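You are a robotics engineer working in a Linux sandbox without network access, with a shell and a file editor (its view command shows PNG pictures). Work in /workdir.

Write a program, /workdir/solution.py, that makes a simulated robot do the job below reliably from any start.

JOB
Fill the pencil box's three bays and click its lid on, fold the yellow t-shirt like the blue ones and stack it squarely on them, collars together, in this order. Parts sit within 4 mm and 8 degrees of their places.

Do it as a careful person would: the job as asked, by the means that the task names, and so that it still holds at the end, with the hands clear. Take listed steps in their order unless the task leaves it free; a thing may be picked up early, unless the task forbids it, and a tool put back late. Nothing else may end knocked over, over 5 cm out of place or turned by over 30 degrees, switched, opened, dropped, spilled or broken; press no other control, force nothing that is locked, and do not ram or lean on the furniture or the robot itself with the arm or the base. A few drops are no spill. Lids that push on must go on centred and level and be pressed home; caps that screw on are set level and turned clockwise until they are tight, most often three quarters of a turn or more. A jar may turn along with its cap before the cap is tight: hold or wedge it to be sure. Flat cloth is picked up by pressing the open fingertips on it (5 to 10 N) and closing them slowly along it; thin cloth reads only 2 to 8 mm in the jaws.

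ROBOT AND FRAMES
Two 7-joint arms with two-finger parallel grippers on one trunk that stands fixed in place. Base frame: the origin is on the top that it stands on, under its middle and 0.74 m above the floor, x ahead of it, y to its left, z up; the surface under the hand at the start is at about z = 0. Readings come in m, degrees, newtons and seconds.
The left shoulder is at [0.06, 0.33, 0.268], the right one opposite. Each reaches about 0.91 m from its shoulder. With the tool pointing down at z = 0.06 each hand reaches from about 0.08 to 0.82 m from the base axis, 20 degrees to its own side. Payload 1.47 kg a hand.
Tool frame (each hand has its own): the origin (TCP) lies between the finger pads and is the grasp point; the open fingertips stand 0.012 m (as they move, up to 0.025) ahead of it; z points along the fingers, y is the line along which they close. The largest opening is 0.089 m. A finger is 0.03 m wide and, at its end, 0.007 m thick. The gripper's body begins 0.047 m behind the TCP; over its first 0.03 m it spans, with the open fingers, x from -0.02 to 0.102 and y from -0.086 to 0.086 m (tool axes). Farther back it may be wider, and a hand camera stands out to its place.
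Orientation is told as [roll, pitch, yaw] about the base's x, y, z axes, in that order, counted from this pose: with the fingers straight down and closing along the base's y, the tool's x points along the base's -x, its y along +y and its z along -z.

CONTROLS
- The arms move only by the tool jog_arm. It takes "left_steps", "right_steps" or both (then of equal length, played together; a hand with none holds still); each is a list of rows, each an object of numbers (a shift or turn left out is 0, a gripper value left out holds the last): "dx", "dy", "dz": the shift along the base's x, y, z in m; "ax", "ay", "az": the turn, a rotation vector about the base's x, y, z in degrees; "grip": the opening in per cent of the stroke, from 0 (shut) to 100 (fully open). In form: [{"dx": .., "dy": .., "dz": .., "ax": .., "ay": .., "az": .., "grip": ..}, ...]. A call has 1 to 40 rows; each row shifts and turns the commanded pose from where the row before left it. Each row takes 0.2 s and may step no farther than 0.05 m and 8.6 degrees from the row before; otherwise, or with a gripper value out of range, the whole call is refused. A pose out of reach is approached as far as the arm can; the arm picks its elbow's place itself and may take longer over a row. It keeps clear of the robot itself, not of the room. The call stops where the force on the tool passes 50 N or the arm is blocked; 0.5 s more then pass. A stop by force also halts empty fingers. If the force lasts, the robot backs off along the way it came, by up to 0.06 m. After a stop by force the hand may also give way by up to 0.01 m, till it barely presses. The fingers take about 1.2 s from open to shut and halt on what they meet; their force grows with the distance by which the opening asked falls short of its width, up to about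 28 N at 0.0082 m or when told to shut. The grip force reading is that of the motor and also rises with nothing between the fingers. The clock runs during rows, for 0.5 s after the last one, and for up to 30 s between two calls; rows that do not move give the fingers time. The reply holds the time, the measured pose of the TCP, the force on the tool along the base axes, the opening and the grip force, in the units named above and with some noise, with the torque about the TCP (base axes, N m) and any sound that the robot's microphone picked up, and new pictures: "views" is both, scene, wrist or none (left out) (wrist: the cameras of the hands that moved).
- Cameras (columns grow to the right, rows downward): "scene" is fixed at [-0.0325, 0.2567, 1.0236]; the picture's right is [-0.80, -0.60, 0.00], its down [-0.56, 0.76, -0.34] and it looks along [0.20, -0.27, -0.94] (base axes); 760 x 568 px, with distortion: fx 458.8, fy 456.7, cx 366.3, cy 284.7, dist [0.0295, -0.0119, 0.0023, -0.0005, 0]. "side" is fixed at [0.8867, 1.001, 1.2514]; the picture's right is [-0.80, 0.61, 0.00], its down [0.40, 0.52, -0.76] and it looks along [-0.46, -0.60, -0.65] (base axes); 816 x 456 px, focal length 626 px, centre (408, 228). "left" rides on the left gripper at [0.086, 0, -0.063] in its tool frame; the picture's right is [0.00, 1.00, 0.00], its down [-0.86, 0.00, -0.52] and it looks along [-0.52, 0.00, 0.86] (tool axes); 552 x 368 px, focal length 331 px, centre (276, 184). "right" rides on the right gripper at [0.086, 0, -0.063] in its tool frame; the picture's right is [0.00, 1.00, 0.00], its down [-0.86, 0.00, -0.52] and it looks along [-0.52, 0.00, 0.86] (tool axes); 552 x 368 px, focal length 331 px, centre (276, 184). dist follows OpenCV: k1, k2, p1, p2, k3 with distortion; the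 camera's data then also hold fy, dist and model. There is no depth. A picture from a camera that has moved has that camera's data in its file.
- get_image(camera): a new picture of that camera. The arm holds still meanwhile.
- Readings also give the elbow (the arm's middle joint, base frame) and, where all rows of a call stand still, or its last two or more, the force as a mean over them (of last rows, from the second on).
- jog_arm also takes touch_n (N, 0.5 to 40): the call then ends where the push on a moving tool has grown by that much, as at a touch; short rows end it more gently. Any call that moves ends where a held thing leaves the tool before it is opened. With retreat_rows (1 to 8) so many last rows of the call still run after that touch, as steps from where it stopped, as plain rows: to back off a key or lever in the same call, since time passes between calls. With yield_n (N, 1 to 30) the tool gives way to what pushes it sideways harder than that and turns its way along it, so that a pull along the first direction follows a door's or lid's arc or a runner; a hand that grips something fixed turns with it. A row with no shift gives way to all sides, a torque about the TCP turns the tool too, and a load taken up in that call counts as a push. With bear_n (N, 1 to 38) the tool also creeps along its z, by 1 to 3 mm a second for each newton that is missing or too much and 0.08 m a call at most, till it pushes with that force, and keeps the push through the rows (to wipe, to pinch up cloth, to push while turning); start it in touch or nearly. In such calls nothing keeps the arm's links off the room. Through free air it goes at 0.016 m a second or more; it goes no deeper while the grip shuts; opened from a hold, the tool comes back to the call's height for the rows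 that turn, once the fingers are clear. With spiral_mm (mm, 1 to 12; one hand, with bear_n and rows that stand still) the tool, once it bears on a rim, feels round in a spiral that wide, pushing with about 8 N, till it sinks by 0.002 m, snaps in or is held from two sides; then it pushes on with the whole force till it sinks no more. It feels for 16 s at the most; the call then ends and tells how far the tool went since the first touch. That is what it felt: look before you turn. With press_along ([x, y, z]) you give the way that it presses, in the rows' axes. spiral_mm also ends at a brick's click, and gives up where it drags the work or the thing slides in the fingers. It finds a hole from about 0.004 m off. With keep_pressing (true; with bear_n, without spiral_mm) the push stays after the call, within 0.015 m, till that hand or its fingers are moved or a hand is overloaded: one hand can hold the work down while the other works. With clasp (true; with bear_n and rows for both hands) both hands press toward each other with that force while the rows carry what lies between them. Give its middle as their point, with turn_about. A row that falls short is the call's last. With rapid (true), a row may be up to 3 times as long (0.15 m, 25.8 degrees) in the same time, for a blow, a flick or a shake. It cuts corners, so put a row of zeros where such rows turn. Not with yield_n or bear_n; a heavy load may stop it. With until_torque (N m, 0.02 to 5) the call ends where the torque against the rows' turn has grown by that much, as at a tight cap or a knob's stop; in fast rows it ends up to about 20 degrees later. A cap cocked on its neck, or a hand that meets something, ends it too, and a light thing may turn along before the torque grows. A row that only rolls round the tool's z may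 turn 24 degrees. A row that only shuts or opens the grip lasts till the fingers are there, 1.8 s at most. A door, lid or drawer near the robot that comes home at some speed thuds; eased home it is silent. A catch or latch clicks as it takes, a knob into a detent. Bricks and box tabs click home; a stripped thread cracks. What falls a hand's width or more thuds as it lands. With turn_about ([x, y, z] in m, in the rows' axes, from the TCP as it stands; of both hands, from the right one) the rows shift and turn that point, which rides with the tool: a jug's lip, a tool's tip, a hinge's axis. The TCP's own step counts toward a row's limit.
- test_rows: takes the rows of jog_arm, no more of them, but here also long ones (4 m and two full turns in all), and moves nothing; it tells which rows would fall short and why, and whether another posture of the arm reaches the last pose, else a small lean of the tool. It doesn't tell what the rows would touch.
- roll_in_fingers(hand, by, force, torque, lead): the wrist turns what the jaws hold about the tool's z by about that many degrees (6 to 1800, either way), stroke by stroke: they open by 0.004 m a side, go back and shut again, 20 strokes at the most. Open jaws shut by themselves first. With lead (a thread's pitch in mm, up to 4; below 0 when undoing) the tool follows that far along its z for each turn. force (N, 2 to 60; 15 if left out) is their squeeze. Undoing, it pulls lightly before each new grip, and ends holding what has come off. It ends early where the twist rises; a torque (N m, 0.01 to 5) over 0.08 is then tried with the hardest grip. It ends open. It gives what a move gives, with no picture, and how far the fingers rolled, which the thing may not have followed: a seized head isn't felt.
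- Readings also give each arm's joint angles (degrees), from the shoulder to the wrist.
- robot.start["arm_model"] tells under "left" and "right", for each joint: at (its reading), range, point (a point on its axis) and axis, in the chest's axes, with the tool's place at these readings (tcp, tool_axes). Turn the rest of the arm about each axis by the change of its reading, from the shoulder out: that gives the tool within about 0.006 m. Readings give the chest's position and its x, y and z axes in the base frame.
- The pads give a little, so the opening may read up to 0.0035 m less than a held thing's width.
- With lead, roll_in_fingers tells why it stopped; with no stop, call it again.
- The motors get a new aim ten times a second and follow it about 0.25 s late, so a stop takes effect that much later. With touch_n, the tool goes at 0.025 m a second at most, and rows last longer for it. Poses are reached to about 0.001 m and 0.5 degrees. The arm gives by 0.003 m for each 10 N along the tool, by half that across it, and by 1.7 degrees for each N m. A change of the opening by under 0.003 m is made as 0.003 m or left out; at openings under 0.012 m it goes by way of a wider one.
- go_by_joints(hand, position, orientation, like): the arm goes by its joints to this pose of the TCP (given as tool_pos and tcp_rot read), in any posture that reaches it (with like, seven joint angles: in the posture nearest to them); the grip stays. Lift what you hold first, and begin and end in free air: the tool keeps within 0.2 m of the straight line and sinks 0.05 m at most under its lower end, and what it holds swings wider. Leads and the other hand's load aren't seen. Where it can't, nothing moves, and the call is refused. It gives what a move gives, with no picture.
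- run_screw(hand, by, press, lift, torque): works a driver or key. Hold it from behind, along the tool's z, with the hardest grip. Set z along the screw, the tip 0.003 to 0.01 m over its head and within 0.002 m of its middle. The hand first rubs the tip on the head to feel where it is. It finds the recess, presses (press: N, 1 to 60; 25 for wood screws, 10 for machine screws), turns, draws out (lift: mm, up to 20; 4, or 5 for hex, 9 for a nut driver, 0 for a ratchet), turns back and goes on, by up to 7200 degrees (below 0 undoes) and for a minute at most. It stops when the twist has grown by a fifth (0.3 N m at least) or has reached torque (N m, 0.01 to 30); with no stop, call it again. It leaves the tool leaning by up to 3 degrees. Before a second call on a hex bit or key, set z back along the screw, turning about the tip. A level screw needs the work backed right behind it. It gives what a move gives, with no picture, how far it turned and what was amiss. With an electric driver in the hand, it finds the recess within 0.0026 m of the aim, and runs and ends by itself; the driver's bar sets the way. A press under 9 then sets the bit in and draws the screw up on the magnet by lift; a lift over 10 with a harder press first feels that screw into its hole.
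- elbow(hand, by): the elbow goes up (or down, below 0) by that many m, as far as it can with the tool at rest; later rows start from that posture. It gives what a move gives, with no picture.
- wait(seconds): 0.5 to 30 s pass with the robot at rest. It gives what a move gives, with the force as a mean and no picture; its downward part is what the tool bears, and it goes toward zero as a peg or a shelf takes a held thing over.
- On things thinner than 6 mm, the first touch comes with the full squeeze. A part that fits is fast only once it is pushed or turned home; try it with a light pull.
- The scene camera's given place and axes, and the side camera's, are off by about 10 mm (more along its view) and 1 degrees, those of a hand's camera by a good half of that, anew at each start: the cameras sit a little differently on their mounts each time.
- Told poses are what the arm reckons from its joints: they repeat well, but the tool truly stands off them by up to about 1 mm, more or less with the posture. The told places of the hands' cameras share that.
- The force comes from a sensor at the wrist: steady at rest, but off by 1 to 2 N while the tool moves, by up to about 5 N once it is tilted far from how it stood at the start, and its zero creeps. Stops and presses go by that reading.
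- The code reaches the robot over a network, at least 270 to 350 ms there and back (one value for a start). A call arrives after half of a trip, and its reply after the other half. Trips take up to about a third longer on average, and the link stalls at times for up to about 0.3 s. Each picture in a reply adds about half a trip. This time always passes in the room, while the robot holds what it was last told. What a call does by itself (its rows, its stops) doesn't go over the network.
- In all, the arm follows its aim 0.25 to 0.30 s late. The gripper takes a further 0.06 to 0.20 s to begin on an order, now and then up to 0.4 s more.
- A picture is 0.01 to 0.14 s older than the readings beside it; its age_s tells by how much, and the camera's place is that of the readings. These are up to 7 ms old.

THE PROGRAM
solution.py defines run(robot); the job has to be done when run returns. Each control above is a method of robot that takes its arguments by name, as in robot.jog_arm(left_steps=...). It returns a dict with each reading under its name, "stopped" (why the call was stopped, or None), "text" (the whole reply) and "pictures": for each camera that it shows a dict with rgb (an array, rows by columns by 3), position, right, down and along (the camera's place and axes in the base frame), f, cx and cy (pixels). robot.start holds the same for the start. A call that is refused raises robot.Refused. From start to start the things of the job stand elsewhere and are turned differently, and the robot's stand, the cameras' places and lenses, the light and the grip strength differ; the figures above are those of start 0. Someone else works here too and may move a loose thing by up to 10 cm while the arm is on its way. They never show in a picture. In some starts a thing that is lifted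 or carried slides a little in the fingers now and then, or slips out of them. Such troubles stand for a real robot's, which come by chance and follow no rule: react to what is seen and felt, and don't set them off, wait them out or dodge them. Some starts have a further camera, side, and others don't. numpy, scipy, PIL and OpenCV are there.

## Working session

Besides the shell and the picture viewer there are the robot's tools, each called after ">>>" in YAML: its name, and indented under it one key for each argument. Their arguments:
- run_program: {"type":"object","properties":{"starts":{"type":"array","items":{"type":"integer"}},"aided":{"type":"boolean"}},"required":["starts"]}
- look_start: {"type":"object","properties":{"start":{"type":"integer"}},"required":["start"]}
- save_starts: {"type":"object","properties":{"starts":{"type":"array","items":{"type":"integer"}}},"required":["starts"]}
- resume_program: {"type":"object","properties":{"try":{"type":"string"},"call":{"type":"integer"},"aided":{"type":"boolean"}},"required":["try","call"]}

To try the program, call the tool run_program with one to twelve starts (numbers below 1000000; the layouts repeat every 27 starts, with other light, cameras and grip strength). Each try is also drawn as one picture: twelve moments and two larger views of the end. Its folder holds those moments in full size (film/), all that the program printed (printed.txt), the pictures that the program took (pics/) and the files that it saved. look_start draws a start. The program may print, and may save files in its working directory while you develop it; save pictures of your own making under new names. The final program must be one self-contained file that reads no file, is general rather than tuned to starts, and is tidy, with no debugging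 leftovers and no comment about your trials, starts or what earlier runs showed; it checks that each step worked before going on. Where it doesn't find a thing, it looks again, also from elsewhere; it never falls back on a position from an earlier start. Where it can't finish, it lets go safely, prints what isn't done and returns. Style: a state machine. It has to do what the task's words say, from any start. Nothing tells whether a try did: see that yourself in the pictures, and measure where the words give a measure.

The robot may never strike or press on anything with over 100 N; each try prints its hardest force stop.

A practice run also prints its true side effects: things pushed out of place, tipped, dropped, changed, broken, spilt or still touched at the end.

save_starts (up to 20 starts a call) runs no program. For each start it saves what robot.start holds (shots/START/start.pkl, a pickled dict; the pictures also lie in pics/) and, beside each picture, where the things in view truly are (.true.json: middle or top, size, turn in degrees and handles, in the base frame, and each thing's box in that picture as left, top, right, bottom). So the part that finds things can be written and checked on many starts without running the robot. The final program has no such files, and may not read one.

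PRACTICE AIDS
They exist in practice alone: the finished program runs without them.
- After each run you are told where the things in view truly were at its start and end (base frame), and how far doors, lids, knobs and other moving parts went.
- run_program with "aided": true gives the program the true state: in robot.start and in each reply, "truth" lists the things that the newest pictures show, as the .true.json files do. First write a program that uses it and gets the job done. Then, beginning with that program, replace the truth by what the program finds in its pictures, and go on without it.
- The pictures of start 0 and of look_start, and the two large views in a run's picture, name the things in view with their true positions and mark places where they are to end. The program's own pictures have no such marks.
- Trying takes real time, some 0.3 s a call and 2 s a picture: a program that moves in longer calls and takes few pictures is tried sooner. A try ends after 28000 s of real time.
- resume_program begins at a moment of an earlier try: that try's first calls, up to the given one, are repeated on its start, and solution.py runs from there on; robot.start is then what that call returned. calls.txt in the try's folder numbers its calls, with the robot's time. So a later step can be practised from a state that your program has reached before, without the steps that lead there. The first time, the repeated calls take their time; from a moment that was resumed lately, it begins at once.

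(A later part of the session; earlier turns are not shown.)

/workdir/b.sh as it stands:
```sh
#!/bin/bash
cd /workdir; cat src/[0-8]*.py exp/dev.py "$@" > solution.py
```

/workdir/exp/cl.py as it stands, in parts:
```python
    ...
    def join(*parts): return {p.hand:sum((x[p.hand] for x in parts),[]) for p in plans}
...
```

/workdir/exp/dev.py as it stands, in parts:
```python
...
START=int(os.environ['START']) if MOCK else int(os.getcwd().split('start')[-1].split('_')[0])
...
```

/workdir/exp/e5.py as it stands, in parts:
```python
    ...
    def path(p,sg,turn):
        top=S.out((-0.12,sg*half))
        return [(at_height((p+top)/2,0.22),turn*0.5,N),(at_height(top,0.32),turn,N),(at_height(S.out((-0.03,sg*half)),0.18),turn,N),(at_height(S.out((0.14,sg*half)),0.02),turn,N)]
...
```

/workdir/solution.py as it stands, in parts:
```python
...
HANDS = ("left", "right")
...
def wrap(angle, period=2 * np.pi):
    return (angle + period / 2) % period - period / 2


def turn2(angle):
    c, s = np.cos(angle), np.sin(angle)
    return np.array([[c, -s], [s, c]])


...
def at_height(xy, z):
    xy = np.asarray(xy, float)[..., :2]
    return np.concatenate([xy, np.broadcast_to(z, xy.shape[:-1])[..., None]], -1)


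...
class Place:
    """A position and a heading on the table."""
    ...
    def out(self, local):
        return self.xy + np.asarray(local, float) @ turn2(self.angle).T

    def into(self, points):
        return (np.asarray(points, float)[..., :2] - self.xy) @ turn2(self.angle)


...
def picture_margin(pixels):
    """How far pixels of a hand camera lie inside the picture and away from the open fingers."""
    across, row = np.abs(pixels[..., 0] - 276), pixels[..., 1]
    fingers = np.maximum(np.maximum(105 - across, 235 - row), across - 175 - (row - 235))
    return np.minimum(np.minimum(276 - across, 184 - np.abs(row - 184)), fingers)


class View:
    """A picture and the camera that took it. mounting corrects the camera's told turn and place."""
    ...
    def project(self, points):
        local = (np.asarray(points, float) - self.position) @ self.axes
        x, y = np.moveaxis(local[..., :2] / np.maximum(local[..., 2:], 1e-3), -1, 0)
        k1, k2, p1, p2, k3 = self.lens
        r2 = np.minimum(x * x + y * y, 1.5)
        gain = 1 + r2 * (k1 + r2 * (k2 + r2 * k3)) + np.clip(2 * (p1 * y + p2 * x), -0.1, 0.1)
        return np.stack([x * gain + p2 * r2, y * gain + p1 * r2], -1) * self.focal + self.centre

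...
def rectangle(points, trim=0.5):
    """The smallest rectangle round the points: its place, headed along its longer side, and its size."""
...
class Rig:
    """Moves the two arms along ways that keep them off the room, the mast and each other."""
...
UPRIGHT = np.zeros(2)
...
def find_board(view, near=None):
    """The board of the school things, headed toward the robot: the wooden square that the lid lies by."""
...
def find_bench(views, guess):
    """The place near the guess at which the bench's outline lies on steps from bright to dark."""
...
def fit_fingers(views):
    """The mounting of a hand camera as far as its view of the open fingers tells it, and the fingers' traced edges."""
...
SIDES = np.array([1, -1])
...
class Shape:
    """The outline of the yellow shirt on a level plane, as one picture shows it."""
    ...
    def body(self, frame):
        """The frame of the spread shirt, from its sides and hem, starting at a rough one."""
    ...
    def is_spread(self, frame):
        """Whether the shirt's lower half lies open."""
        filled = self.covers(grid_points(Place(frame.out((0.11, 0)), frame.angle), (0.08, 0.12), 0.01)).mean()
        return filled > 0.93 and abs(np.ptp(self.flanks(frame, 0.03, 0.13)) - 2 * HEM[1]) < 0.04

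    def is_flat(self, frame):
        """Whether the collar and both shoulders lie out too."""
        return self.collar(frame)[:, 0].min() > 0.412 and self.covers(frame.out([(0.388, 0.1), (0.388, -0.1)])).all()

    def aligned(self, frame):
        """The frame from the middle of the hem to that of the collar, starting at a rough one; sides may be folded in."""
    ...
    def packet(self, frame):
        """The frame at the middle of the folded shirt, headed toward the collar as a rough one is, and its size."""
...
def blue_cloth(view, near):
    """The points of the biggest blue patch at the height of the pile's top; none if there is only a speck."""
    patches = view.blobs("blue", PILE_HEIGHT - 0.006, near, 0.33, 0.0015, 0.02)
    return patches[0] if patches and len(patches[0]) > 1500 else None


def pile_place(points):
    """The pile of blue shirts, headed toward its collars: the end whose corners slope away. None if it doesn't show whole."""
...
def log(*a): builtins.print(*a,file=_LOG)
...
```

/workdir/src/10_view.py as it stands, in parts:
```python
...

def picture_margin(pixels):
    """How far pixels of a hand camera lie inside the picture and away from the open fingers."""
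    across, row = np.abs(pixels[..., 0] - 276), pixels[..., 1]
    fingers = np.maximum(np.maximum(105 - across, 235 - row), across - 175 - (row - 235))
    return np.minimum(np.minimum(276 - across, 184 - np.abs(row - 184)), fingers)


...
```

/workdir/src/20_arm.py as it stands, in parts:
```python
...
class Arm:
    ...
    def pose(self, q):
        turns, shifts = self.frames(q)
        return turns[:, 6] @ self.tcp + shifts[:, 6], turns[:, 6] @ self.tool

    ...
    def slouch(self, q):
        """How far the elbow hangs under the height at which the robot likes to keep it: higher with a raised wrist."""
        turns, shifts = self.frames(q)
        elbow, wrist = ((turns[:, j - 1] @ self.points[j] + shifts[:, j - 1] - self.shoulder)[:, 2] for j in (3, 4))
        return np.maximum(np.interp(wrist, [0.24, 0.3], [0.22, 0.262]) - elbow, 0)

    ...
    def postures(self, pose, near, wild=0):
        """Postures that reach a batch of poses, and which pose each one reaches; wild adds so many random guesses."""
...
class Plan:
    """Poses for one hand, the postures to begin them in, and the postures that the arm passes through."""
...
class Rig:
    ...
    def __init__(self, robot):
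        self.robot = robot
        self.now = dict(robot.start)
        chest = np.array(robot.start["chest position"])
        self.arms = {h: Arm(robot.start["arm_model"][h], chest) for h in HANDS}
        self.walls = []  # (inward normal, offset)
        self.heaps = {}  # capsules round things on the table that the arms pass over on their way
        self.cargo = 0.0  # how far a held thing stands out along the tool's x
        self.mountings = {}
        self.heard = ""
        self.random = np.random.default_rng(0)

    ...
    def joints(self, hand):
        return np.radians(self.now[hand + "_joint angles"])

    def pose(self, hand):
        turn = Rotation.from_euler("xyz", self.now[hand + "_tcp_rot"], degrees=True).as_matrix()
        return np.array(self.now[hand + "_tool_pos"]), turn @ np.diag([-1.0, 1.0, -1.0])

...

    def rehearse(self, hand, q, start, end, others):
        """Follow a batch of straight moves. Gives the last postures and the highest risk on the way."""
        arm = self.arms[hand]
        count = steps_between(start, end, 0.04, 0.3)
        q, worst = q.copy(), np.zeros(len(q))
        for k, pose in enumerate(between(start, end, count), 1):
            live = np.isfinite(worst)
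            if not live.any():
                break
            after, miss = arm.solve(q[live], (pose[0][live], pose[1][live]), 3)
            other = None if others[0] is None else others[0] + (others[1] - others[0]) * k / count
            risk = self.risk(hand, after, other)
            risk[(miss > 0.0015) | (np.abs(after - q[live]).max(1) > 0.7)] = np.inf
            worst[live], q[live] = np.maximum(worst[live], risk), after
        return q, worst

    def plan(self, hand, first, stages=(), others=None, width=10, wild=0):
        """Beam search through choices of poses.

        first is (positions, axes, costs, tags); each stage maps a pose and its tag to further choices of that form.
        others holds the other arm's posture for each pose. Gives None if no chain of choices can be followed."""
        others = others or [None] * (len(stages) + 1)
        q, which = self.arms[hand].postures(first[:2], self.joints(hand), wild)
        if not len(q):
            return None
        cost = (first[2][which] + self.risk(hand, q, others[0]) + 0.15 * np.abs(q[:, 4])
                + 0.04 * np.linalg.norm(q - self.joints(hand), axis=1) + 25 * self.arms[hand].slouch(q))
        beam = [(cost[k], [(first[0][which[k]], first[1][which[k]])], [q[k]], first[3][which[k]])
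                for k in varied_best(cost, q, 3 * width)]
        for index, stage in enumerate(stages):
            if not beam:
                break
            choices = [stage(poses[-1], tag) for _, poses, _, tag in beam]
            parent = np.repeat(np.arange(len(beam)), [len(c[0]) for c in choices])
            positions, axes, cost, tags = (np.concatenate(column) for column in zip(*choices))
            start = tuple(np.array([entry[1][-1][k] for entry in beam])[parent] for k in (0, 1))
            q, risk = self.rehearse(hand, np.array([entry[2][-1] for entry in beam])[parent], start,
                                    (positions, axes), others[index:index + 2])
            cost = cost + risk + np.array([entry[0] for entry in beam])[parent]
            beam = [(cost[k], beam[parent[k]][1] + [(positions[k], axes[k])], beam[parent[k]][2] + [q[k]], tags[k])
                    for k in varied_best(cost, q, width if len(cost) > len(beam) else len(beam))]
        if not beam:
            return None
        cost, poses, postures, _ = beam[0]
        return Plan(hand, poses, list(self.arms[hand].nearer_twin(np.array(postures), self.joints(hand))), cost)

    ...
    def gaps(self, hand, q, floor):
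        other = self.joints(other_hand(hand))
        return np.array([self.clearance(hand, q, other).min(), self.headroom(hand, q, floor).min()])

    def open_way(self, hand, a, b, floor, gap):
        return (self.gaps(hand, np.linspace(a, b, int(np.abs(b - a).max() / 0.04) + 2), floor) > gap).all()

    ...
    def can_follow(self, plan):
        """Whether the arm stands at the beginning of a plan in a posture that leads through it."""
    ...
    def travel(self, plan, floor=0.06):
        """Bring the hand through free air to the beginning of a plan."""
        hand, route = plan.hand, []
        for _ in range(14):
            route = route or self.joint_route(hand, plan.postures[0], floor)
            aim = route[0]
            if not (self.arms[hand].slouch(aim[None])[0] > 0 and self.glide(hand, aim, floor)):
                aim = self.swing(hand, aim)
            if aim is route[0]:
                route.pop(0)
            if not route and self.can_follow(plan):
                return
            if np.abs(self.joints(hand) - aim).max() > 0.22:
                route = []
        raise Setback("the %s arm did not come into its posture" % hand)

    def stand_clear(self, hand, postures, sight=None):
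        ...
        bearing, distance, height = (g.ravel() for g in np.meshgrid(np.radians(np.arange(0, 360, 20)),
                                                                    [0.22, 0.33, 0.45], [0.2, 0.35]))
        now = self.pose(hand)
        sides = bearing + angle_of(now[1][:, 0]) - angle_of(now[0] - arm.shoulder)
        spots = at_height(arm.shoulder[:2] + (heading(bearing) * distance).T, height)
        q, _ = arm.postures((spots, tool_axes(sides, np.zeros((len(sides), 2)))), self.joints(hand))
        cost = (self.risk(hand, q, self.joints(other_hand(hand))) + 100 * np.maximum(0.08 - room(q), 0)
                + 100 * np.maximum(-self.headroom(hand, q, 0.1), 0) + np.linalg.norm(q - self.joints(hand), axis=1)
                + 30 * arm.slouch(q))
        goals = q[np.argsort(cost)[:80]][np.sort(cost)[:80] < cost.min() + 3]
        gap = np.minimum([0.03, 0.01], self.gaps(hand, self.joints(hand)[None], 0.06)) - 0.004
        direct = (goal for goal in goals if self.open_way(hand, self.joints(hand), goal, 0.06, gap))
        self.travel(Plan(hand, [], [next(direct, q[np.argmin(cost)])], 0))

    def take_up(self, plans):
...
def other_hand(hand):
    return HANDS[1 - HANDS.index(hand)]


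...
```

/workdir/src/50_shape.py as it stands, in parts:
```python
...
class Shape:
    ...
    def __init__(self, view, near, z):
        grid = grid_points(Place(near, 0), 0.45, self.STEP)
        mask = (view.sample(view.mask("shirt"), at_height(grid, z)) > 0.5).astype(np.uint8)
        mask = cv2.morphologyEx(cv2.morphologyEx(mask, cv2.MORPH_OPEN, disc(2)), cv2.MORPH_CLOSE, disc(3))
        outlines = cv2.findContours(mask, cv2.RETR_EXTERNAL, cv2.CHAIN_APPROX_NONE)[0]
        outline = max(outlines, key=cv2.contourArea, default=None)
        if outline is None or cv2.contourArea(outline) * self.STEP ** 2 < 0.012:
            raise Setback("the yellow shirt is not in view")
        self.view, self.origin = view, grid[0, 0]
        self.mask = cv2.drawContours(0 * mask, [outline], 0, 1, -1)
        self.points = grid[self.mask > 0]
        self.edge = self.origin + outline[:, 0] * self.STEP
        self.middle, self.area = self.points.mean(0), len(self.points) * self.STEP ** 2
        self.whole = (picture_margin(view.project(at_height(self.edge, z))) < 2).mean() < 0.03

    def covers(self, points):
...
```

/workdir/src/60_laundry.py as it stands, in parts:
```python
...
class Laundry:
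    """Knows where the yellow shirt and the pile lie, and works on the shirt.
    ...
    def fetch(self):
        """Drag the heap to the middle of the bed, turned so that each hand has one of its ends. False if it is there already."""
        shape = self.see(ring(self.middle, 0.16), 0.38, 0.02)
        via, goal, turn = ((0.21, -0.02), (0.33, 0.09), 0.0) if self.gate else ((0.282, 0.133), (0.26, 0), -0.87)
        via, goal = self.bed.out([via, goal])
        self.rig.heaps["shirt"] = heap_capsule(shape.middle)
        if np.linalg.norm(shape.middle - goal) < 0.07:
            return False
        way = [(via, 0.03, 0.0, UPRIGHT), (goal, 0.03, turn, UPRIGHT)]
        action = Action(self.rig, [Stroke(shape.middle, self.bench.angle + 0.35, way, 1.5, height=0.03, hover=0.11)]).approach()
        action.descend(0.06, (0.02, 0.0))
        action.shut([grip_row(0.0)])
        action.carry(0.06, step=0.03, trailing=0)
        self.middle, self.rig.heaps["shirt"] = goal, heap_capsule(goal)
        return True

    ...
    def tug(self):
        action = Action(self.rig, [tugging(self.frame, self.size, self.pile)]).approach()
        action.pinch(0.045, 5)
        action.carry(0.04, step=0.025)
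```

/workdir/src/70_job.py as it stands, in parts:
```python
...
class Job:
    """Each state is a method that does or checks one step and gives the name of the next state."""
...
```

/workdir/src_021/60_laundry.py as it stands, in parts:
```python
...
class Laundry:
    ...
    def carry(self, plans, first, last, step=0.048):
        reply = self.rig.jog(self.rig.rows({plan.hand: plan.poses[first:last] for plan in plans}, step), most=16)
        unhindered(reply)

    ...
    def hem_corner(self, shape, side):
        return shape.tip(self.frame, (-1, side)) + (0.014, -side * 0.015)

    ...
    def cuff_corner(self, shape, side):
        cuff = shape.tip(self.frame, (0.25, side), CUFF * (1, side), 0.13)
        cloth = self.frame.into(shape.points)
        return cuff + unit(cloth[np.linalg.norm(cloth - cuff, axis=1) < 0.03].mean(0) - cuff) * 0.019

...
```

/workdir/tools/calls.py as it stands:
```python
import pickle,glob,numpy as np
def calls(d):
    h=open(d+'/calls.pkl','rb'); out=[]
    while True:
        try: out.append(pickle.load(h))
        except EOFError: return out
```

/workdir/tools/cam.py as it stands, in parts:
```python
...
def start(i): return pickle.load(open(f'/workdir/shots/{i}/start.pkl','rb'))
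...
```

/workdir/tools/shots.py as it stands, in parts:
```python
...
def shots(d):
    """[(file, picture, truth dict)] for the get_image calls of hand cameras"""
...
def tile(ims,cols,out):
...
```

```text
PLANS [('l', 0.1, 0, [0, 0, 0, 0, 0, 0, 0, 0, 0, 0]), ('r', 3.9, 20, [36, 36, 36, 36, 36, 36, 36, 36, 36, 46])]
STATE smooth 2 call 56 real 10 t 109.8
SPREAD True [ 0.157 -0.157] area 0.148 True
FLAT True [ 0.437  0.052  0.437 -0.052]
STATE fold_sides 1 call 60 real 11 t 115.9
SIDE [0.015 0.141]
SIDE [0.319 0.234]
PLANS [('l', 0.3, 0, [0, 9, 22, 36, 32, 32]), ('r', 7.9, 16, [0, 9, 0, 17, 32, 32])]
STATE fold_sides 2 call 74 real 21 t 144.7
SIDE [ 0.015 -0.141]
SIDE [ 0.317 -0.233]
PLANS [('l', 2.4, 0, [23, 23, 32, 42, 42, 42]), ('r', 12.1, 32, [35, 41, 49, 46, 17, 32])]
STATE fold_sides 3 call 92 real 25 t 187.5
STATE fold_half 1 call 96 real 25 t 194.1
HALF [0.384 0.072] 0.192
HALF [ 0.38  -0.078] 0.192
PLANS [('l', 0.3, 0, [11, 17, 20, 20, 28, 28]), ('r', 2.5, 0, [23, 23, 29, 24, 32, 32])]
STATE line_up 1 call 108 real 26 t 222.8
PACKET (-0.410, 0.201, 142.9) [0.222 0.181] 1.000 True
PLANS [('l', 0.1, 0, [0, 0])]
STATE line_up 2 call 120 real 27 t 242.9
PACKET (-0.426, 0.259, -135.6) [0.222 0.181] 1.000 True
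STATE stack 1 call 126 real 27 t 250.3
PLANS [('l', 0.1, 0, [0, 17, 28, 28, 28, 28])]
STATE square_up 1 call 133 real 27 t 264.2
PACKET (-0.209, 0.451, -144.2) [0.221 0.181] 1.000 True
ONPILE 0.033 (0.011, 0.015, -8.7) [0.221 0.181]
TUG [-0.059 -0.068] [-0.056 -0.099]
PLANS [('l', 0.1, 0, [0, 0, 0])]
STATE square_up 2 call 143 real 28 t 279.0
PACKET (-0.209, 0.450, -144.2) [0.221 0.181] 1.000 True
ONPILE 0.033 (0.012, 0.015, -8.7) [0.221 0.181]
TUG [-0.059 -0.068] [-0.057 -0.099]
PLANS [('l', 0.2, 0, [0, 0, 0])]
STATE square_up 3 call 153 real 28 t 294.0
PACKET (-0.210, 0.450, -144.2) [0.221 0.181] 1.000 True
ONPILE 0.033 (0.013, 0.015, -8.7) [0.221 0.181]
TUG [-0.059 -0.068] [-0.058 -0.099]
PLANS [('l', 0.2, 0, [0, 0, 0])]
STATE square_up 4 call 163 real 28 t 308.4
PACKET (-0.211, 0.449, -144.2) [0.221 0.181] 1.000 True
ONPILE 0.033 (0.014, 0.015, -8.7) [0.221 0.181]
TUG [-0.059 -0.068] [-0.059 -0.099]
PLANS [('l', 0.2, 0, [0, 0, 0])]
STATE square_up 5 call 173 real 29 t 322.8
PACKET (-0.212, 0.448, -144.2) [0.221 0.181] 1.000 True
ONPILE 0.033 (0.015, 0.015, -8.7) [0.221 0.181]
TUG [-0.059 -0.068] [-0.06 -0.1 ]
PLANS [('l', 0.2, 0, [0, 0, 0])]
STATE square_up 6 call 183 real 29 t 337.2
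PACKET (-0.212, 0.447, -144.2) [0.221 0.181] 1.000 True
ONPILE 0.033 (0.016, 0.015, -8.7) [0.221 0.181]
TUG [-0.059 -0.068] [-0.061 -0.1  ]
PLANS [('l', 0.2, 0, [0, 0, 0])]
STATE square_up 7 call 193 real 29 t 351.6
PACKET (-0.213, 0.447, -144.2) [0.221 0.181] 1.000 True
ONPILE 0.033 (0.017, 0.015, -8.7) [0.221 0.181]
TUG [-0.089  0.046] [-0.115  0.013]
PLANS [('l', 0.3, 0, [11, 12, 12])]
Not done: stack it squarely on the blue ones (square_up: the step has no effect).
cpu 29.892566442489624
===== 26
STATE survey 1 call 0 real 0 t 0.0
STATE overview 1 call 3 real 1 t 1.8
BENCH [0.763 0.259] -135.0
STATE find_pile 1 call 3 real 1 t 1.8
STATE fetch 1 call 10 real 1 t 12.6
PLANS [('r', 0.1, 0, [0, 0, 0])]
STATE fetch 2 call 23 real 1 t 34.5
STATE spread 1 call 26 real 2 t 37.8
CUFF (0.447, 0.181, -153.3)
CUFF (0.197, 0.027, 11.4)
PLANS [('r', 2.7, 0, [0, 0, 46, 46, 23, 11, 11]), ('l', 0.4, 0, [0, 0, 0, 0, 0, 17, 17])]
STATE smooth 1 call 39 real 4 t 70.3
SPREAD True [ 0.157 -0.157] area 0.103 True
FLAT False [ 0.3    0.052  0.302 -0.052]
PLANS [('r', 0.2, 0, [0, 0, 0, 0, 0, 0, 0, 0, 0, 17]), ('l', 0.1, 0, [0, 0, 0, 0, 0, 0, 0, 0, 0, 0])]
STATE smooth 2 call 55 real 7 t 108.0
SPREAD True [ 0.158 -0.158] area 0.148 True
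FLAT True [ 0.437  0.052  0.437 -0.052]
STATE fold_sides 1 call 59 real 7 t 114.5
SIDE [0.016 0.143]
SIDE [0.318 0.234]
PLANS [('l', 1.2, 0, [11, 14, 25, 31, 31, 31]), ('r', 1.2, -16, [0, 9, 22, 36, 36, 29])]
STATE fold_sides 2 call 70 real 9 t 136.3
SIDE [ 0.015 -0.139]
SIDE [ 0.317 -0.232]
PLANS [('l', 0.2, 0, [0, 9, 22, 32, 32, 32]), ('r', 0.5, 0, [12, 15, 26, 39, 39, 39])]
STATE fold_sides 3 call 84 real 15 t 165.1
STATE fold_half 1 call 88 real 16 t 170.1
HALF [0.382 0.076] 0.192
HALF [ 0.384 -0.074] 0.192
PLANS [('r', 3.2, 0, [36, 36, 39, 32, 17, 17]), ('l', 0.8, 0, [12, 12, 17, 30, 36, 36])]
STATE line_up 1 call 101 real 17 t 199.1
PACKET (0.425, 0.073, 29.9) [0.221 0.181] 1.000 True
PLANS [('l', 0.1, 0, [0, 0])]
STATE line_up 2 call 115 real 18 t 220.3
PACKET (0.261, -0.100, 10.4) [0.221 0.181] 1.000 True
STATE stack 1 call 121 real 18 t 226.9
PLANS [('r', 1.6, 0, [12, 12, 17, 9, 20, 32, 32, 32])]
STATE square_up 1 call 132 real 19 t 249.1
PACKET (-0.178, -0.095, -53.6) [0.221 0.18 ] 1.000 True
ONPILE 0.031 (0.010, 0.014, -8.6) [0.221 0.18 ]
TUG [-0.059 -0.068] [-0.055 -0.097]
PLANS [('r', 0.1, 0, [0, 0, 0])]
STATE square_up 2 call 142 real 19 t 265.1
PACKET (-0.179, -0.096, -53.6) [0.221 0.18 ] 1.000 True
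ONPILE 0.030 (0.010, 0.013, -8.6) [0.221 0.18 ]
TUG [-0.059 -0.068] [-0.055 -0.096]
PLANS [('r', 0.1, 0, [0, 0, 0])]
STATE square_up 3 call 152 real 20 t 281.8
PACKET (-0.180, -0.097, -53.6) [0.221 0.18 ] 1.000 True
ONPILE 0.029 (0.010, 0.012, -8.6) [0.221 0.18 ]
TUG [-0.059 -0.068] [-0.055 -0.095]
PLANS [('r', 0.0, 0, [0, 0, 0])]
STATE square_up 4 call 162 real 20 t 295.2
PACKET (-0.180, -0.098, -53.6) [0.221 0.18 ] 1.000 True
ONPILE 0.028 (0.010, 0.011, -8.6) [0.221 0.18 ]
TUG [-0.059 -0.068] [-0.056 -0.094]
PLANS [('r', 0.0, 0, [0, 0, 0])]
STATE square_up 5 call 172 real 20 t 309.2
PACKET (-0.181, -0.098, -53.6) [0.221 0.18 ] 1.000 True
ONPILE 0.027 (0.010, 0.010, -8.6) [0.221 0.18 ]
TUG [-0.059 -0.068] [-0.056 -0.093]
PLANS [('r', 0.0, 0, [0, 0, 0])]
STATE square_up 6 call 182 real 21 t 323.2
PACKET (-0.182, -0.099, -53.6) [0.221 0.18 ] 1.000 True
ONPILE 0.026 (0.010, 0.009, -8.6) [0.221 0.18 ]
TUG [-0.089  0.045] [-0.109  0.021]
PLANS [('l', 0.6, 0, [23, 23, 23])]
STATE square_up 7 call 196 real 21 t 343.2
PACKET (-0.183, -0.100, -53.6) [0.221 0.18 ] 1.000 True
ONPILE 0.025 (0.010, 0.008, -8.6) [0.221 0.18 ]
TUG [-0.089  0.045] [-0.109  0.022]
PLANS [('l', 0.6, 0, [23, 23, 23])]
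Not done: stack it squarely on the blue ones (square_up: the step has no effect).
cpu 22.081456899642944
```

```bash
cd /workdir && python - <<'E'
def sub(p,a,b):
    s=open(p).read(); assert s.count(a)==1,(p,a,s.count(a)); open(p,'w').write(s.replace(a,b))
import os; os.chdir('/workdir/src')
sub('60_laundry.py','''        if np.linalg.norm(shape.middle - goal) < 0.07:
            return False
        way = [(via, 0.03, 0.0, UPRIGHT), (goal, 0.03, turn, UPRIGHT)]
''','''        if np.linalg.norm(shape.middle - goal) < 0.07:
            return False
        left = min(np.linalg.norm(shape.middle - goal) / np.linalg.norm(via - goal), 1)
        way = [(goal + (via - goal) * left, 0.03, 0.0, UPRIGHT), (goal, 0.03, turn * left, UPRIGHT)]
''')
sub('60_laundry.py','''        action.carry(0.04, step=0.025)
''','''        action.carry(0.04, step=0.025)
        self.frame = self.pile
''')
E
cat > tools/sub.py <<'E'
import os
def sub(p,a,b):
    p=os.path.join('/workdir/src',p); s=open(p).read(); assert s.count(a)==1,(p,a,s.count(a)); open(p,'w').write(s.replace(a,b))
E
./b.sh; cat > /tmp/replay.py <<'E'
import sys,os,re; sys.path.insert(0,'/workdir/tools')
os.environ['START']='0'
from shots import shots,calls,truth,start
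exec(open('/workdir/solution.py').read().split('# ======== development')[0])
np.set_printoptions(precision=3,suppress=True,legacy='1.25',linewidth=250)
for s in sys.argv[2:]:
    d=f'/workdir/runs/{sys.argv[1]}_start{s}'; S=shots(d); st=start(int(s)%27)
    M={h:fit_fingers([View(st['pictures'][h])])[0] for h in HANDS}
    marks=[];n=-1
    for l in open(d+'/log.txt'):
        if 'get_image real' in l: n+=1
        elif re.match('[A-Z]+',l): marks.append((l.split()[0],n))
    V=lambda n:View(S[n][1],M['left' if 'left' in S[n][0] else 'right'])
    scene=View(st['pictures']['scene']); board=find_board(scene); bench=find_bench([scene],Place(board.out((-0.2,-0.27)),board.angle))
    A=np.radians(135 if wrap(bench.angle)>0 else -135); u=bench.into((0,0))[0]
    bench=Place(-turn2(A)@[0.39+round((u-0.39)/0.05)*0.05,0.365 if A>0 else 0.265],A)
    class R: start=st
    L=Laundry(Rig(R),bench,None)
    p=blue_cloth(V(0),bench.out((0.97,0.195))); pile=pile_place(p); out=[s,'pile',bool(pile),rectangle(p,.3)[1]]
    goal=L.bed.out((0.33,0.09) if L.gate else (0.26,0)); sh=Shape(V(2),goal,0.02); out+=['heap',L.bed.into(sh.middle)-L.bed.into(goal),sh.whole]
    print(*out); out=[]
    F=L.bed
    for m,n in marks:
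        if m=='SHOULDERS':
            sh=Shape(V(n),L.bed.out((0.2,0)),0.004); F=sh.body(L.bed); out+=['|',sh.whole,sh.is_spread(F),sh.is_flat(sh.aligned(F))]
        if m in('SIDE','HALF'):
            sh=Shape(V(n),L.bed.out((0.2,0)),0.004); F=sh.aligned(F); out+=['|',m[0],sh.whole,np.array([[p[1]*side-0.1-0.05*p[0] for p in (sh.hem_corner(F,side),sh.cuff_corner(F,side))] for side in SIDES]).ravel()]
        if m=='ONPILE':
            sh=Shape(V(n),pile.xy,0.06); P,size=sh.packet(pile); out+=['| on',sh.whole,pile.into(P.xy),round(np.degrees(wrap(P.angle-pile.angle)),1)]
            k=[n for m,n in marks if m=='LINE'][-1]; sh=Shape(V(k),(L.gate or pile).out((0.25,0)),0.012); P,size=sh.packet(L.gate or pile); out+=['lane d',round(np.degrees(wrap(P.angle-rectangle(sh.points)[0].angle,np.pi/2)),1)]
    print('   ',*out)
E
python /tmp/replay.py 021 1 2 4 7 5 6 0 3 8 12 13 26 | sed 's/True/T/g;s/False/F/g'
```

```text
1 pile T [0.218 0.182] heap [0.006 0.011] T
    | T T F | T T T | S T [0.034 0.095 0.043 0.117] | S T [-0.045 -0.034  0.033  0.113] | H F [-0.047 -0.035 -0.037 -0.04 ] | on T [0.    0.008] -0.5 lane d 1.1
2 pile T [0.213 0.175] heap [ 0.015 -0.004] T
    | T T F | T T T | S T [0.04  0.106 0.032 0.081] | S T [-0.054 -0.04   0.024  0.081] | H F [-0.048 -0.035 -0.047 -0.034] | on T [-0.007  0.004] 0.9 lane d 0.4
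4 pile T [0.22  0.183] heap [0.009 0.007] T
    | T T F | T T T | S T [0.044 0.116 0.045 0.119] | S T [-0.034 -0.033  0.035  0.118] | H F [-0.04  -0.035 -0.043 -0.044] | on T [ 0.007 -0.   ] -5.5 lane d -1.2
7 pile T [0.211 0.175] heap [ 0.018 -0.007] T
    | T T F | T T T | S T [0.034 0.082 0.034 0.064] | S T [-0.048 -0.036  0.024  0.059] | H T [-0.043 -0.034 -0.042 -0.033] | on T [-0.016 -0.001] -4.3 lane d -2.7
5 pile T [0.21  0.176] heap [ 0.016 -0.004] T
    | T T F | T T T | S T [0.033 0.059 0.026 0.094] | S T [-0.056 -0.047  0.022  0.096] | H T [-0.056 -0.044 -0.054 -0.041] | on T [-0.006 -0.007] -9.0 lane d -1.1
6 pile T [0.211 0.176] heap [0.012 0.005] F
    | T T F | T T T | S T [0.025 0.072 0.037 0.113] | S T [-0.058 -0.04   0.032  0.113] | H F [-0.051 -0.04  -0.046 -0.036] | H F [-0.078  0.07  -0.031 -0.092]
0 pile T [0.211 0.176] heap [0.027 0.007] T
    | T T F | T T T | S T [0.033 0.102 0.039 0.11 ] | S T [-0.059 -0.037  0.032  0.109] | H T [-0.036 -0.039 -0.057 -0.03 ] | on T [-0.004  0.004] -5.5 lane d 0.5
3 pile T [0.212 0.177] heap [0.017 0.005] F
    | T T F | T T T | S T [0.039 0.067 0.038 0.062] | S T [-0.058 -0.033  0.031  0.061] | H F [-0.046 -0.034 -0.053 -0.036] | on T [-0.004  0.009] -4.8 lane d -1.7
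8 pile T [0.211 0.175] heap [0.019 0.011] T
    | T T F | T T T | S T [0.025 0.098 0.038 0.094] | S T [-0.039 -0.035  0.03   0.094] | H T [-0.043 -0.036 -0.046 -0.036] | on T [-0.008  0.001] -0.8 lane d -0.4
12 pile T [0.211 0.175] heap [-0.005 -0.005] T
    | T T F | T T T | S T [0.028 0.054 0.035 0.101] | S T [-0.062 -0.036  0.03   0.101] | H F [-0.047 -0.026 -0.055 -0.034] | on T [0.002 0.001] -21.3 lane d -3.1
13 pile T [0.214 0.176] heap [-0.013 -0.008] T
    | T T F | T T F | T T T | S T [0.034 0.061 0.031 0.073] | S T [-0.047 -0.038  0.028  0.073] | H T [-0.055 -0.035 -0.047 -0.037] | on T [ 0.002 -0.014] -4.7 lane d 1.6
26 pile T [0.209 0.177] heap [-0.018 -0.008] T
    | T T F | T T T | S T [0.025 0.039 0.029 0.063] | S T [-0.057 -0.007  0.031  0.06 ] | H F [-0.038 -0.009 -0.051 -0.044] | on T [-0.001 -0.024] -17.9 lane d -0.5
```

```bash
cd /workdir && cat > /tmp/r2.py <<'E'
import sys,os,re; sys.path.insert(0,'/workdir/tools')
from shots import shots,calls,truth,start,tile
exec(open('/workdir/solution.py').read().split('# ======== development')[0])
ims=[]
for s in '1 2 4 6 3 12 26'.split():
    d=f'/workdir/runs/021_start{s}'; S=shots(d)
    for n,(f,p,T) in enumerate(S):
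        if n==0: continue
        sh=Shape(View(p),T['yellow t-shirt']['centre'][:2],0.006)
        m=picture_margin(sh.view.project(at_height(sh.edge,0.006)))
        if not sh.whole: print(s,n,m.min().round(),(m<2).mean().round(2),(m<-8).mean().round(2)); ims.append(cv2.resize(p['rgb'][:,:,::-1],None,fx=.6,fy=.6))
tile(ims,4,'view/a.png')
E
rm view/a.png; python /tmp/r2.py
```

```text
1 6 -8.0 0.06 0.0
2 6 -7.0 0.04 0.0
4 6 -12.0 0.07 0.01
6 2 -10.0 0.04 0.01
6 6 -2.0 0.04 0.0
6 7 -0.0 0.26 0.0
3 2 -8.0 0.03 0.0
12 6 -3.0 0.05 0.0
26 6 -6.0 0.04 0.0
```

View /workdir/view/a.png

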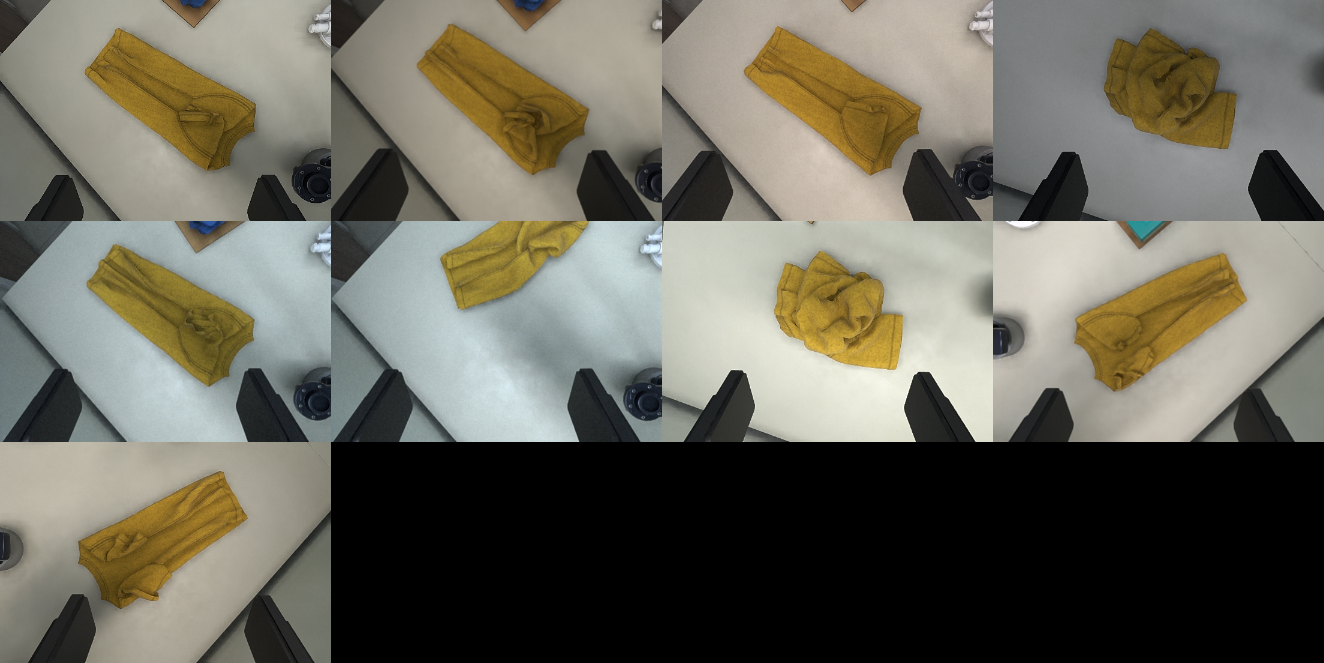

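```bash
cd /workdir && python - <<'E'
import sys; sys.path.insert(0,'tools')
from sub import sub
sub('50_shape.py','''        self.whole = (picture_margin(view.project(at_height(self.edge, z))) < 2).mean() < 0.03
''','''        self.whole = (picture_margin(view.project(at_height(self.edge, z)), 18) < 2).mean() < 0.02
''')
sub('10_view.py','''def picture_margin(pixels):
    """How far pixels of a hand camera lie inside the picture and away from the open fingers."""''','''def picture_margin(pixels, leeway=0):
    """How far pixels of a hand camera lie inside the picture and, with some leeway, away from the open fingers."""''')
sub('10_view.py','np.abs(row - 184)), fingers)','np.abs(row - 184)), fingers + leeway)')
E
./b.sh; (python tools/mock2.py $(seq 1 13) > /tmp/m1.txt 2>&1 &) ; python tools/mock2.py $(seq 14 25) > /tmp/m2.txt 2>&1; sleep 45; cat /tmp/m1.txt /tmp/m2.txt | python -c "
import sys,re
for l in sys.stdin:
    if l.startswith('====='): print(); print(l[6:].strip(),end=' ')
    elif l.startswith('BENCH'): print(l[6:].strip(),end=' ')
    elif l.startswith('PLANS'): print('+'.join(re.findall(r\"', ([0-9.]+)\",l)),end=' ')
    elif re.match('SETBACK|ERROR|Not|Done|Trace|[A-Za-z]*Error',l): print(l.strip()[:80],end=' ')
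"
```

```text
1 [0.385 0.369] 135.0 0.7 0.3+4.9 0.1+4.1 0.3+8.0 2.3+12.5 0.3+2.5 0.1 0.2 0.1 Done. 
2 [0.407 0.368] 134.0 0.8 0.4+4.9 0.1+4.2 0.3+7.9 2.2+12.3 0.4+2.5 0.1 0.2 0.1 Done. 
3 [0.503 0.358] 136.2 1.3 0.3+4.6 0.1+4.0 0.3+9.2 2.6+10.9 0.4+2.5 0.1 0.2 0.2 Done. 
4 [0.389 0.363] 135.0 1.0 0.3+4.8 0.1+4.2 0.3+8.2 2.4+11.6 0.3+2.5 0.1 0.2 0.1 Done. 
5 [0.441 0.364] 134.2 0.6 0.3+4.7 0.1+4.2 0.7+7.6 2.3+12.1 0.3+2.5 0.1 0.3 0.1 Done. 
6 [0.448 0.375] 135.2 1.0 0.4+4.9 0.1+4.0 0.8+7.9 2.3+12.8 0.3+2.5 0.1 0.3 0.1 Done. 
7 [0.39  0.362] 136.0 0.4 0.3+4.5 0.1+3.9 0.3+8.2 2.6+12.5 0.2+4.2 0.1 0.2 0.1 Done. 
8 [0.5   0.357] 134.0 1.3 0.3+4.5 0.1+4.3 0.3+7.9 2.4+11.6 0.4+2.5 0.1 0.1 0.2 Done. 
9 [0.479 0.363] 134.5 1.3 0.3+4.7 0.1+3.9 0.3+7.9 2.4+11.9 0.3+2.5 0.1 0.7 0.2 Done. 
10 [0.391 0.361] 135.2 0.4 0.3+4.5 0.2+4.1 1.1+8.2 2.5+11.4 0.3+2.5 0.1 0.2 0.1 Done. 
11 [0.478 0.381] 135.0 1.9 0.4+7.0 0.1+4.0 0.3+8.5 SETBACK fold_sides no free way for the right arm 0.5+2.5 0.1 0.7 0.2 Done. 
12 [0.7   0.253] -134.0 1.0 3.6+0.3 0.3+0.1 1.1+1.0 0.2+0.5 3.3+0.4 0.1 1.2 0.1 Done. 
13 [0.69  0.251] -134.5 0.3 2.7+0.3 0.2+0.1 1.3+1.1 0.2+0.3 3.3+0.3 0.1 1.2 0.1 Done. 
14 [0.485 0.364] 134.2 1.3 0.3+4.7 0.1+4.2 0.3+7.8 2.3+12.1 0.3+2.5 0.1 0.2 0.2 Done. 
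15 [0.396 0.354] 135.2 0.6 0.3+4.7 0.1+4.2 0.4+7.3 2.6+11.0 0.4+2.5 0.1 0.2 0.0 Done. 
16 [0.486 0.365] 135.0 1.3 0.3+4.2 0.1+4.2 0.3+8.1 2.4+12.1 0.3+2.5 0.1 0.2 0.2 Done. 
17 [0.689 0.266] -135.0 1.8 2.7+0.4 0.2+0.1 1.0+1.1 0.2+1.3 0.5+4.0 0.1 1.3 0.1 Done. 
18 [0.394 0.354] 136.0 0.8 0.3+4.5 0.1+4.0 0.4+7.0 2.7+10.9 0.2+4.2 0.2 0.1 0.0 Done. 
19 [0.393 0.369] 133.5 0.4 0.4+4.3 0.1+3.9 1.8+7.5 2.4+12.8 0.4+2.5 0.1 0.2 0.1 Done. 
20 [0.402 0.368] 135.5 0.5 0.3+4.3 0.1+4.0 0.3+8.4 2.4+13.0 0.2+4.1 0.1 0.2 0.1 Done. 
21 [0.352 0.37 ] 135.5 0.5 0.3+4.5 0.1+4.0 0.3+8.3 2.4+13.0 0.2+4.1 0.1 0.2 0.1 Done. 
22 [0.386 0.349] 136.2 0.5 0.2+4.6 0.1+4.0 0.5+6.4 2.9+10.6 0.4+2.5 0.1 0.1 0.1 Done. 
23 [0.392 0.367] 135.0 0.8 0.3+4.3 0.1+4.2 0.6+7.9 2.3+12.2 0.3+2.5 0.1 0.2 0.1 Done. 
24 [0.397 0.371] 135.5 0.8 0.3+4.6 0.1+4.0 0.3+8.3 2.3+13.1 0.2+4.1 0.1 0.1 0.1 Done. 
25 [0.395 0.366] 135.2 0.4 0.3+4.3 0.1+4.1 1.0+8.2 2.4+11.8 0.3+2.5 0.1 0.2 0.1 Done. 
```

```bash
cd /workdir && python - <<'E'
import sys; sys.path.insert(0,'tools')
from sub import sub
sub('20_arm.py','''        self.mountings = {}
''','''        self.unreached = {hand: [] for hand in HANDS}  # postures that an arm did not come to; later plans shun them
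        self.mountings = {}
''')
sub('20_arm.py','''25 * self.arms[hand].slouch(q))
        beam''','''25 * self.arms[hand].slouch(q)
                + sum(4 * (np.abs(q - posture).max(1) < 0.5) for posture in self.unreached[hand]))
        beam''')
sub('20_arm.py','''        hand, route = plan.hand, []
''','''        hand, route = plan.hand, []
        self.unreached[hand].append(plan.postures[0])
''')
sub('20_arm.py','''            if not route and self.can_follow(plan):
                return
''','''            if not route and self.can_follow(plan):
                self.unreached[hand].pop()
                return
''')
E
cat > exp/v22.py <<'E'
ORDER=[1,33,23,4,11,5,0,21,22,12,13,26]
_k=ORDER.index(START) if START in ORDER else 0
CLIMB=[[(0.13,0.1),(0.04,0.07)],[(0.13,0.085),(0.06,0.066)],[(0.13,0.1),(0.0,0.1)]][_k%3]
TOW_LEAN=0.75 if _k in(3,4,5) else 0.5
SQUARE_ENOUGH=0.012
Job.STATES['square_up']=(3,3,'square_up')
_tug=Laundry.tug; _t=[0]
def tug(self):
    _t[0]+=1
    if _t[0]<3: _tug(self)
Laundry.tug=tug
log('VARIANT',CLIMB,TOW_LEAN)
E
./b.sh exp/v22.py; python tools/mock2.py 11 | grep -v "^STATE" | cut -c1-150 | tail -22
```

```text
PLANS [('l', 0.1, 0, [0, 0, 0, 0, 0, 0, 0, 0, 0, 0]), ('r', 4.0, 20, [23, 23, 23, 23, 23, 23, 23, 23, 32, 46])]
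SPREAD True [ 0.157 -0.157] area 0.148 True
FLAT True [ 0.437  0.052  0.438 -0.052]
SIDE [0.015 0.141]
SIDE [0.318 0.233]
PLANS [('l', 0.3, 0, [0, 9, 22, 36, 32, 32]), ('r', 8.5, 16, [0, 9, 0, 17, 32, 32])]
SETBACK fold_sides no free way for the right arm
HALF [0.385 0.071] 0.192
HALF [ 0.381 -0.077] 0.192
PLANS [('l', 0.5, 0, [12, 17, 20, 20, 28, 28]), ('r', 2.5, 0, [23, 23, 29, 24, 32, 32])]
PACKET (-0.401, 0.208, 143.6) [0.221 0.18 ] 1.000 True
PLANS [('l', 0.1, 0, [0, 0])]
PACKET (-0.426, 0.270, -135.0) [0.221 0.182] 1.000 True
PLANS [('l', 0.3, 0, [0, 17, 30, 42, 42, 60])]
PACKET (-0.210, 0.464, -143.6) [0.221 0.18 ] 1.000 True
ONPILE 0.032 (0.011, 0.015, -8.6) [0.221 0.18 ]
TUG [-0.059 -0.068] [-0.056 -0.099]
PLANS [('l', 0.2, 0, [0, 0, 0])]
PACKET (-0.214, 0.482, -135.0) [0.221 0.182] 1.000 True
ONPILE 0.001 (0.001, -0.000, -0.0) [0.221 0.182]
Done.
cpu 30.450485706329346
```

```bash
cd /workdir && cat > /tmp/dbg.py <<'E'
_jr=Rig.joint_route
def jr(self,hand,goal,floor):
    try: return _jr(self,hand,goal,floor)
    except Refusal as e:
        s=self.joints(hand); arm=self.arms[hand]
        log('DBG',e,[f.name for f in traceback.extract_stack()][-6:],np.degrees(s).round(),np.degrees(goal).round(),self.gaps(hand,s[None],floor),self.gaps(hand,goal[None],floor),arm.slouch(np.array([s,goal])),arm.pose(np.array([s,goal]))[0].ravel(),self.pose(other_hand(hand))[0])
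        raise
Rig.joint_route=jr
E
./b.sh exp/v22.py /tmp/dbg.py; python tools/mock2.py 11 | grep DBG
```

```text
DBG no free way for the right arm ['see_spread', 'see', 'look', 'stand_clear', 'travel', 'jr'] [-24. -59. 121.  70.  56. 108. -65.] [-31. -30.  82. 122.  32.  66. -61.] [0.046 0.024] [0.089 0.12 ] [0.092 0.   ] [-0.294  0.078  0.115  0.285  0.06   0.2  ] [-0.505  0.291  0.107]
```

```bash
cd /workdir && python - <<'E'
import sys; sys.path.insert(0,'tools')
from sub import sub
sub('20_arm.py','''        direct = (goal for goal in goals if self.open_way(hand, self.joints(hand), goal, 0.06, gap))
        self.travel(Plan(hand, [], [next(direct, q[np.argmin(cost)])], 0))
''','''        crowding = [np.maximum(gap - self.gaps(hand, np.linspace(self.joints(hand), goal, 40), 0.06), 0).sum() for goal in goals]
        self.travel(Plan(hand, [], [goals[np.argmin(crowding)]], 0))
''')
sub('20_arm.py','''                + sum(4 * (np.abs(q - posture).max(1) < 0.5) for posture in self.unreached[hand]))
''','''                + self.misgiving(hand, q))
''')
sub('20_arm.py','''                + 30 * arm.slouch(q))
''','''                + 30 * arm.slouch(q) + self.misgiving(hand, q))
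''')
sub('20_arm.py','''    def rehearse(''','''    def misgiving(self, hand, q):
        return sum(4 * (np.abs(q - posture).max(1) < 0.5) for posture in self.unreached[hand])

    def rehearse(''')
E
./b.sh exp/v22.py /tmp/dbg.py; python tools/mock2.py 11 12 | grep "DBG\|SETB\|Done\|ERR"; ./b.sh exp/v22.py; python -m pyflakes solution.py 2>/dev/null | head
```

```text
Done.
Done.
```

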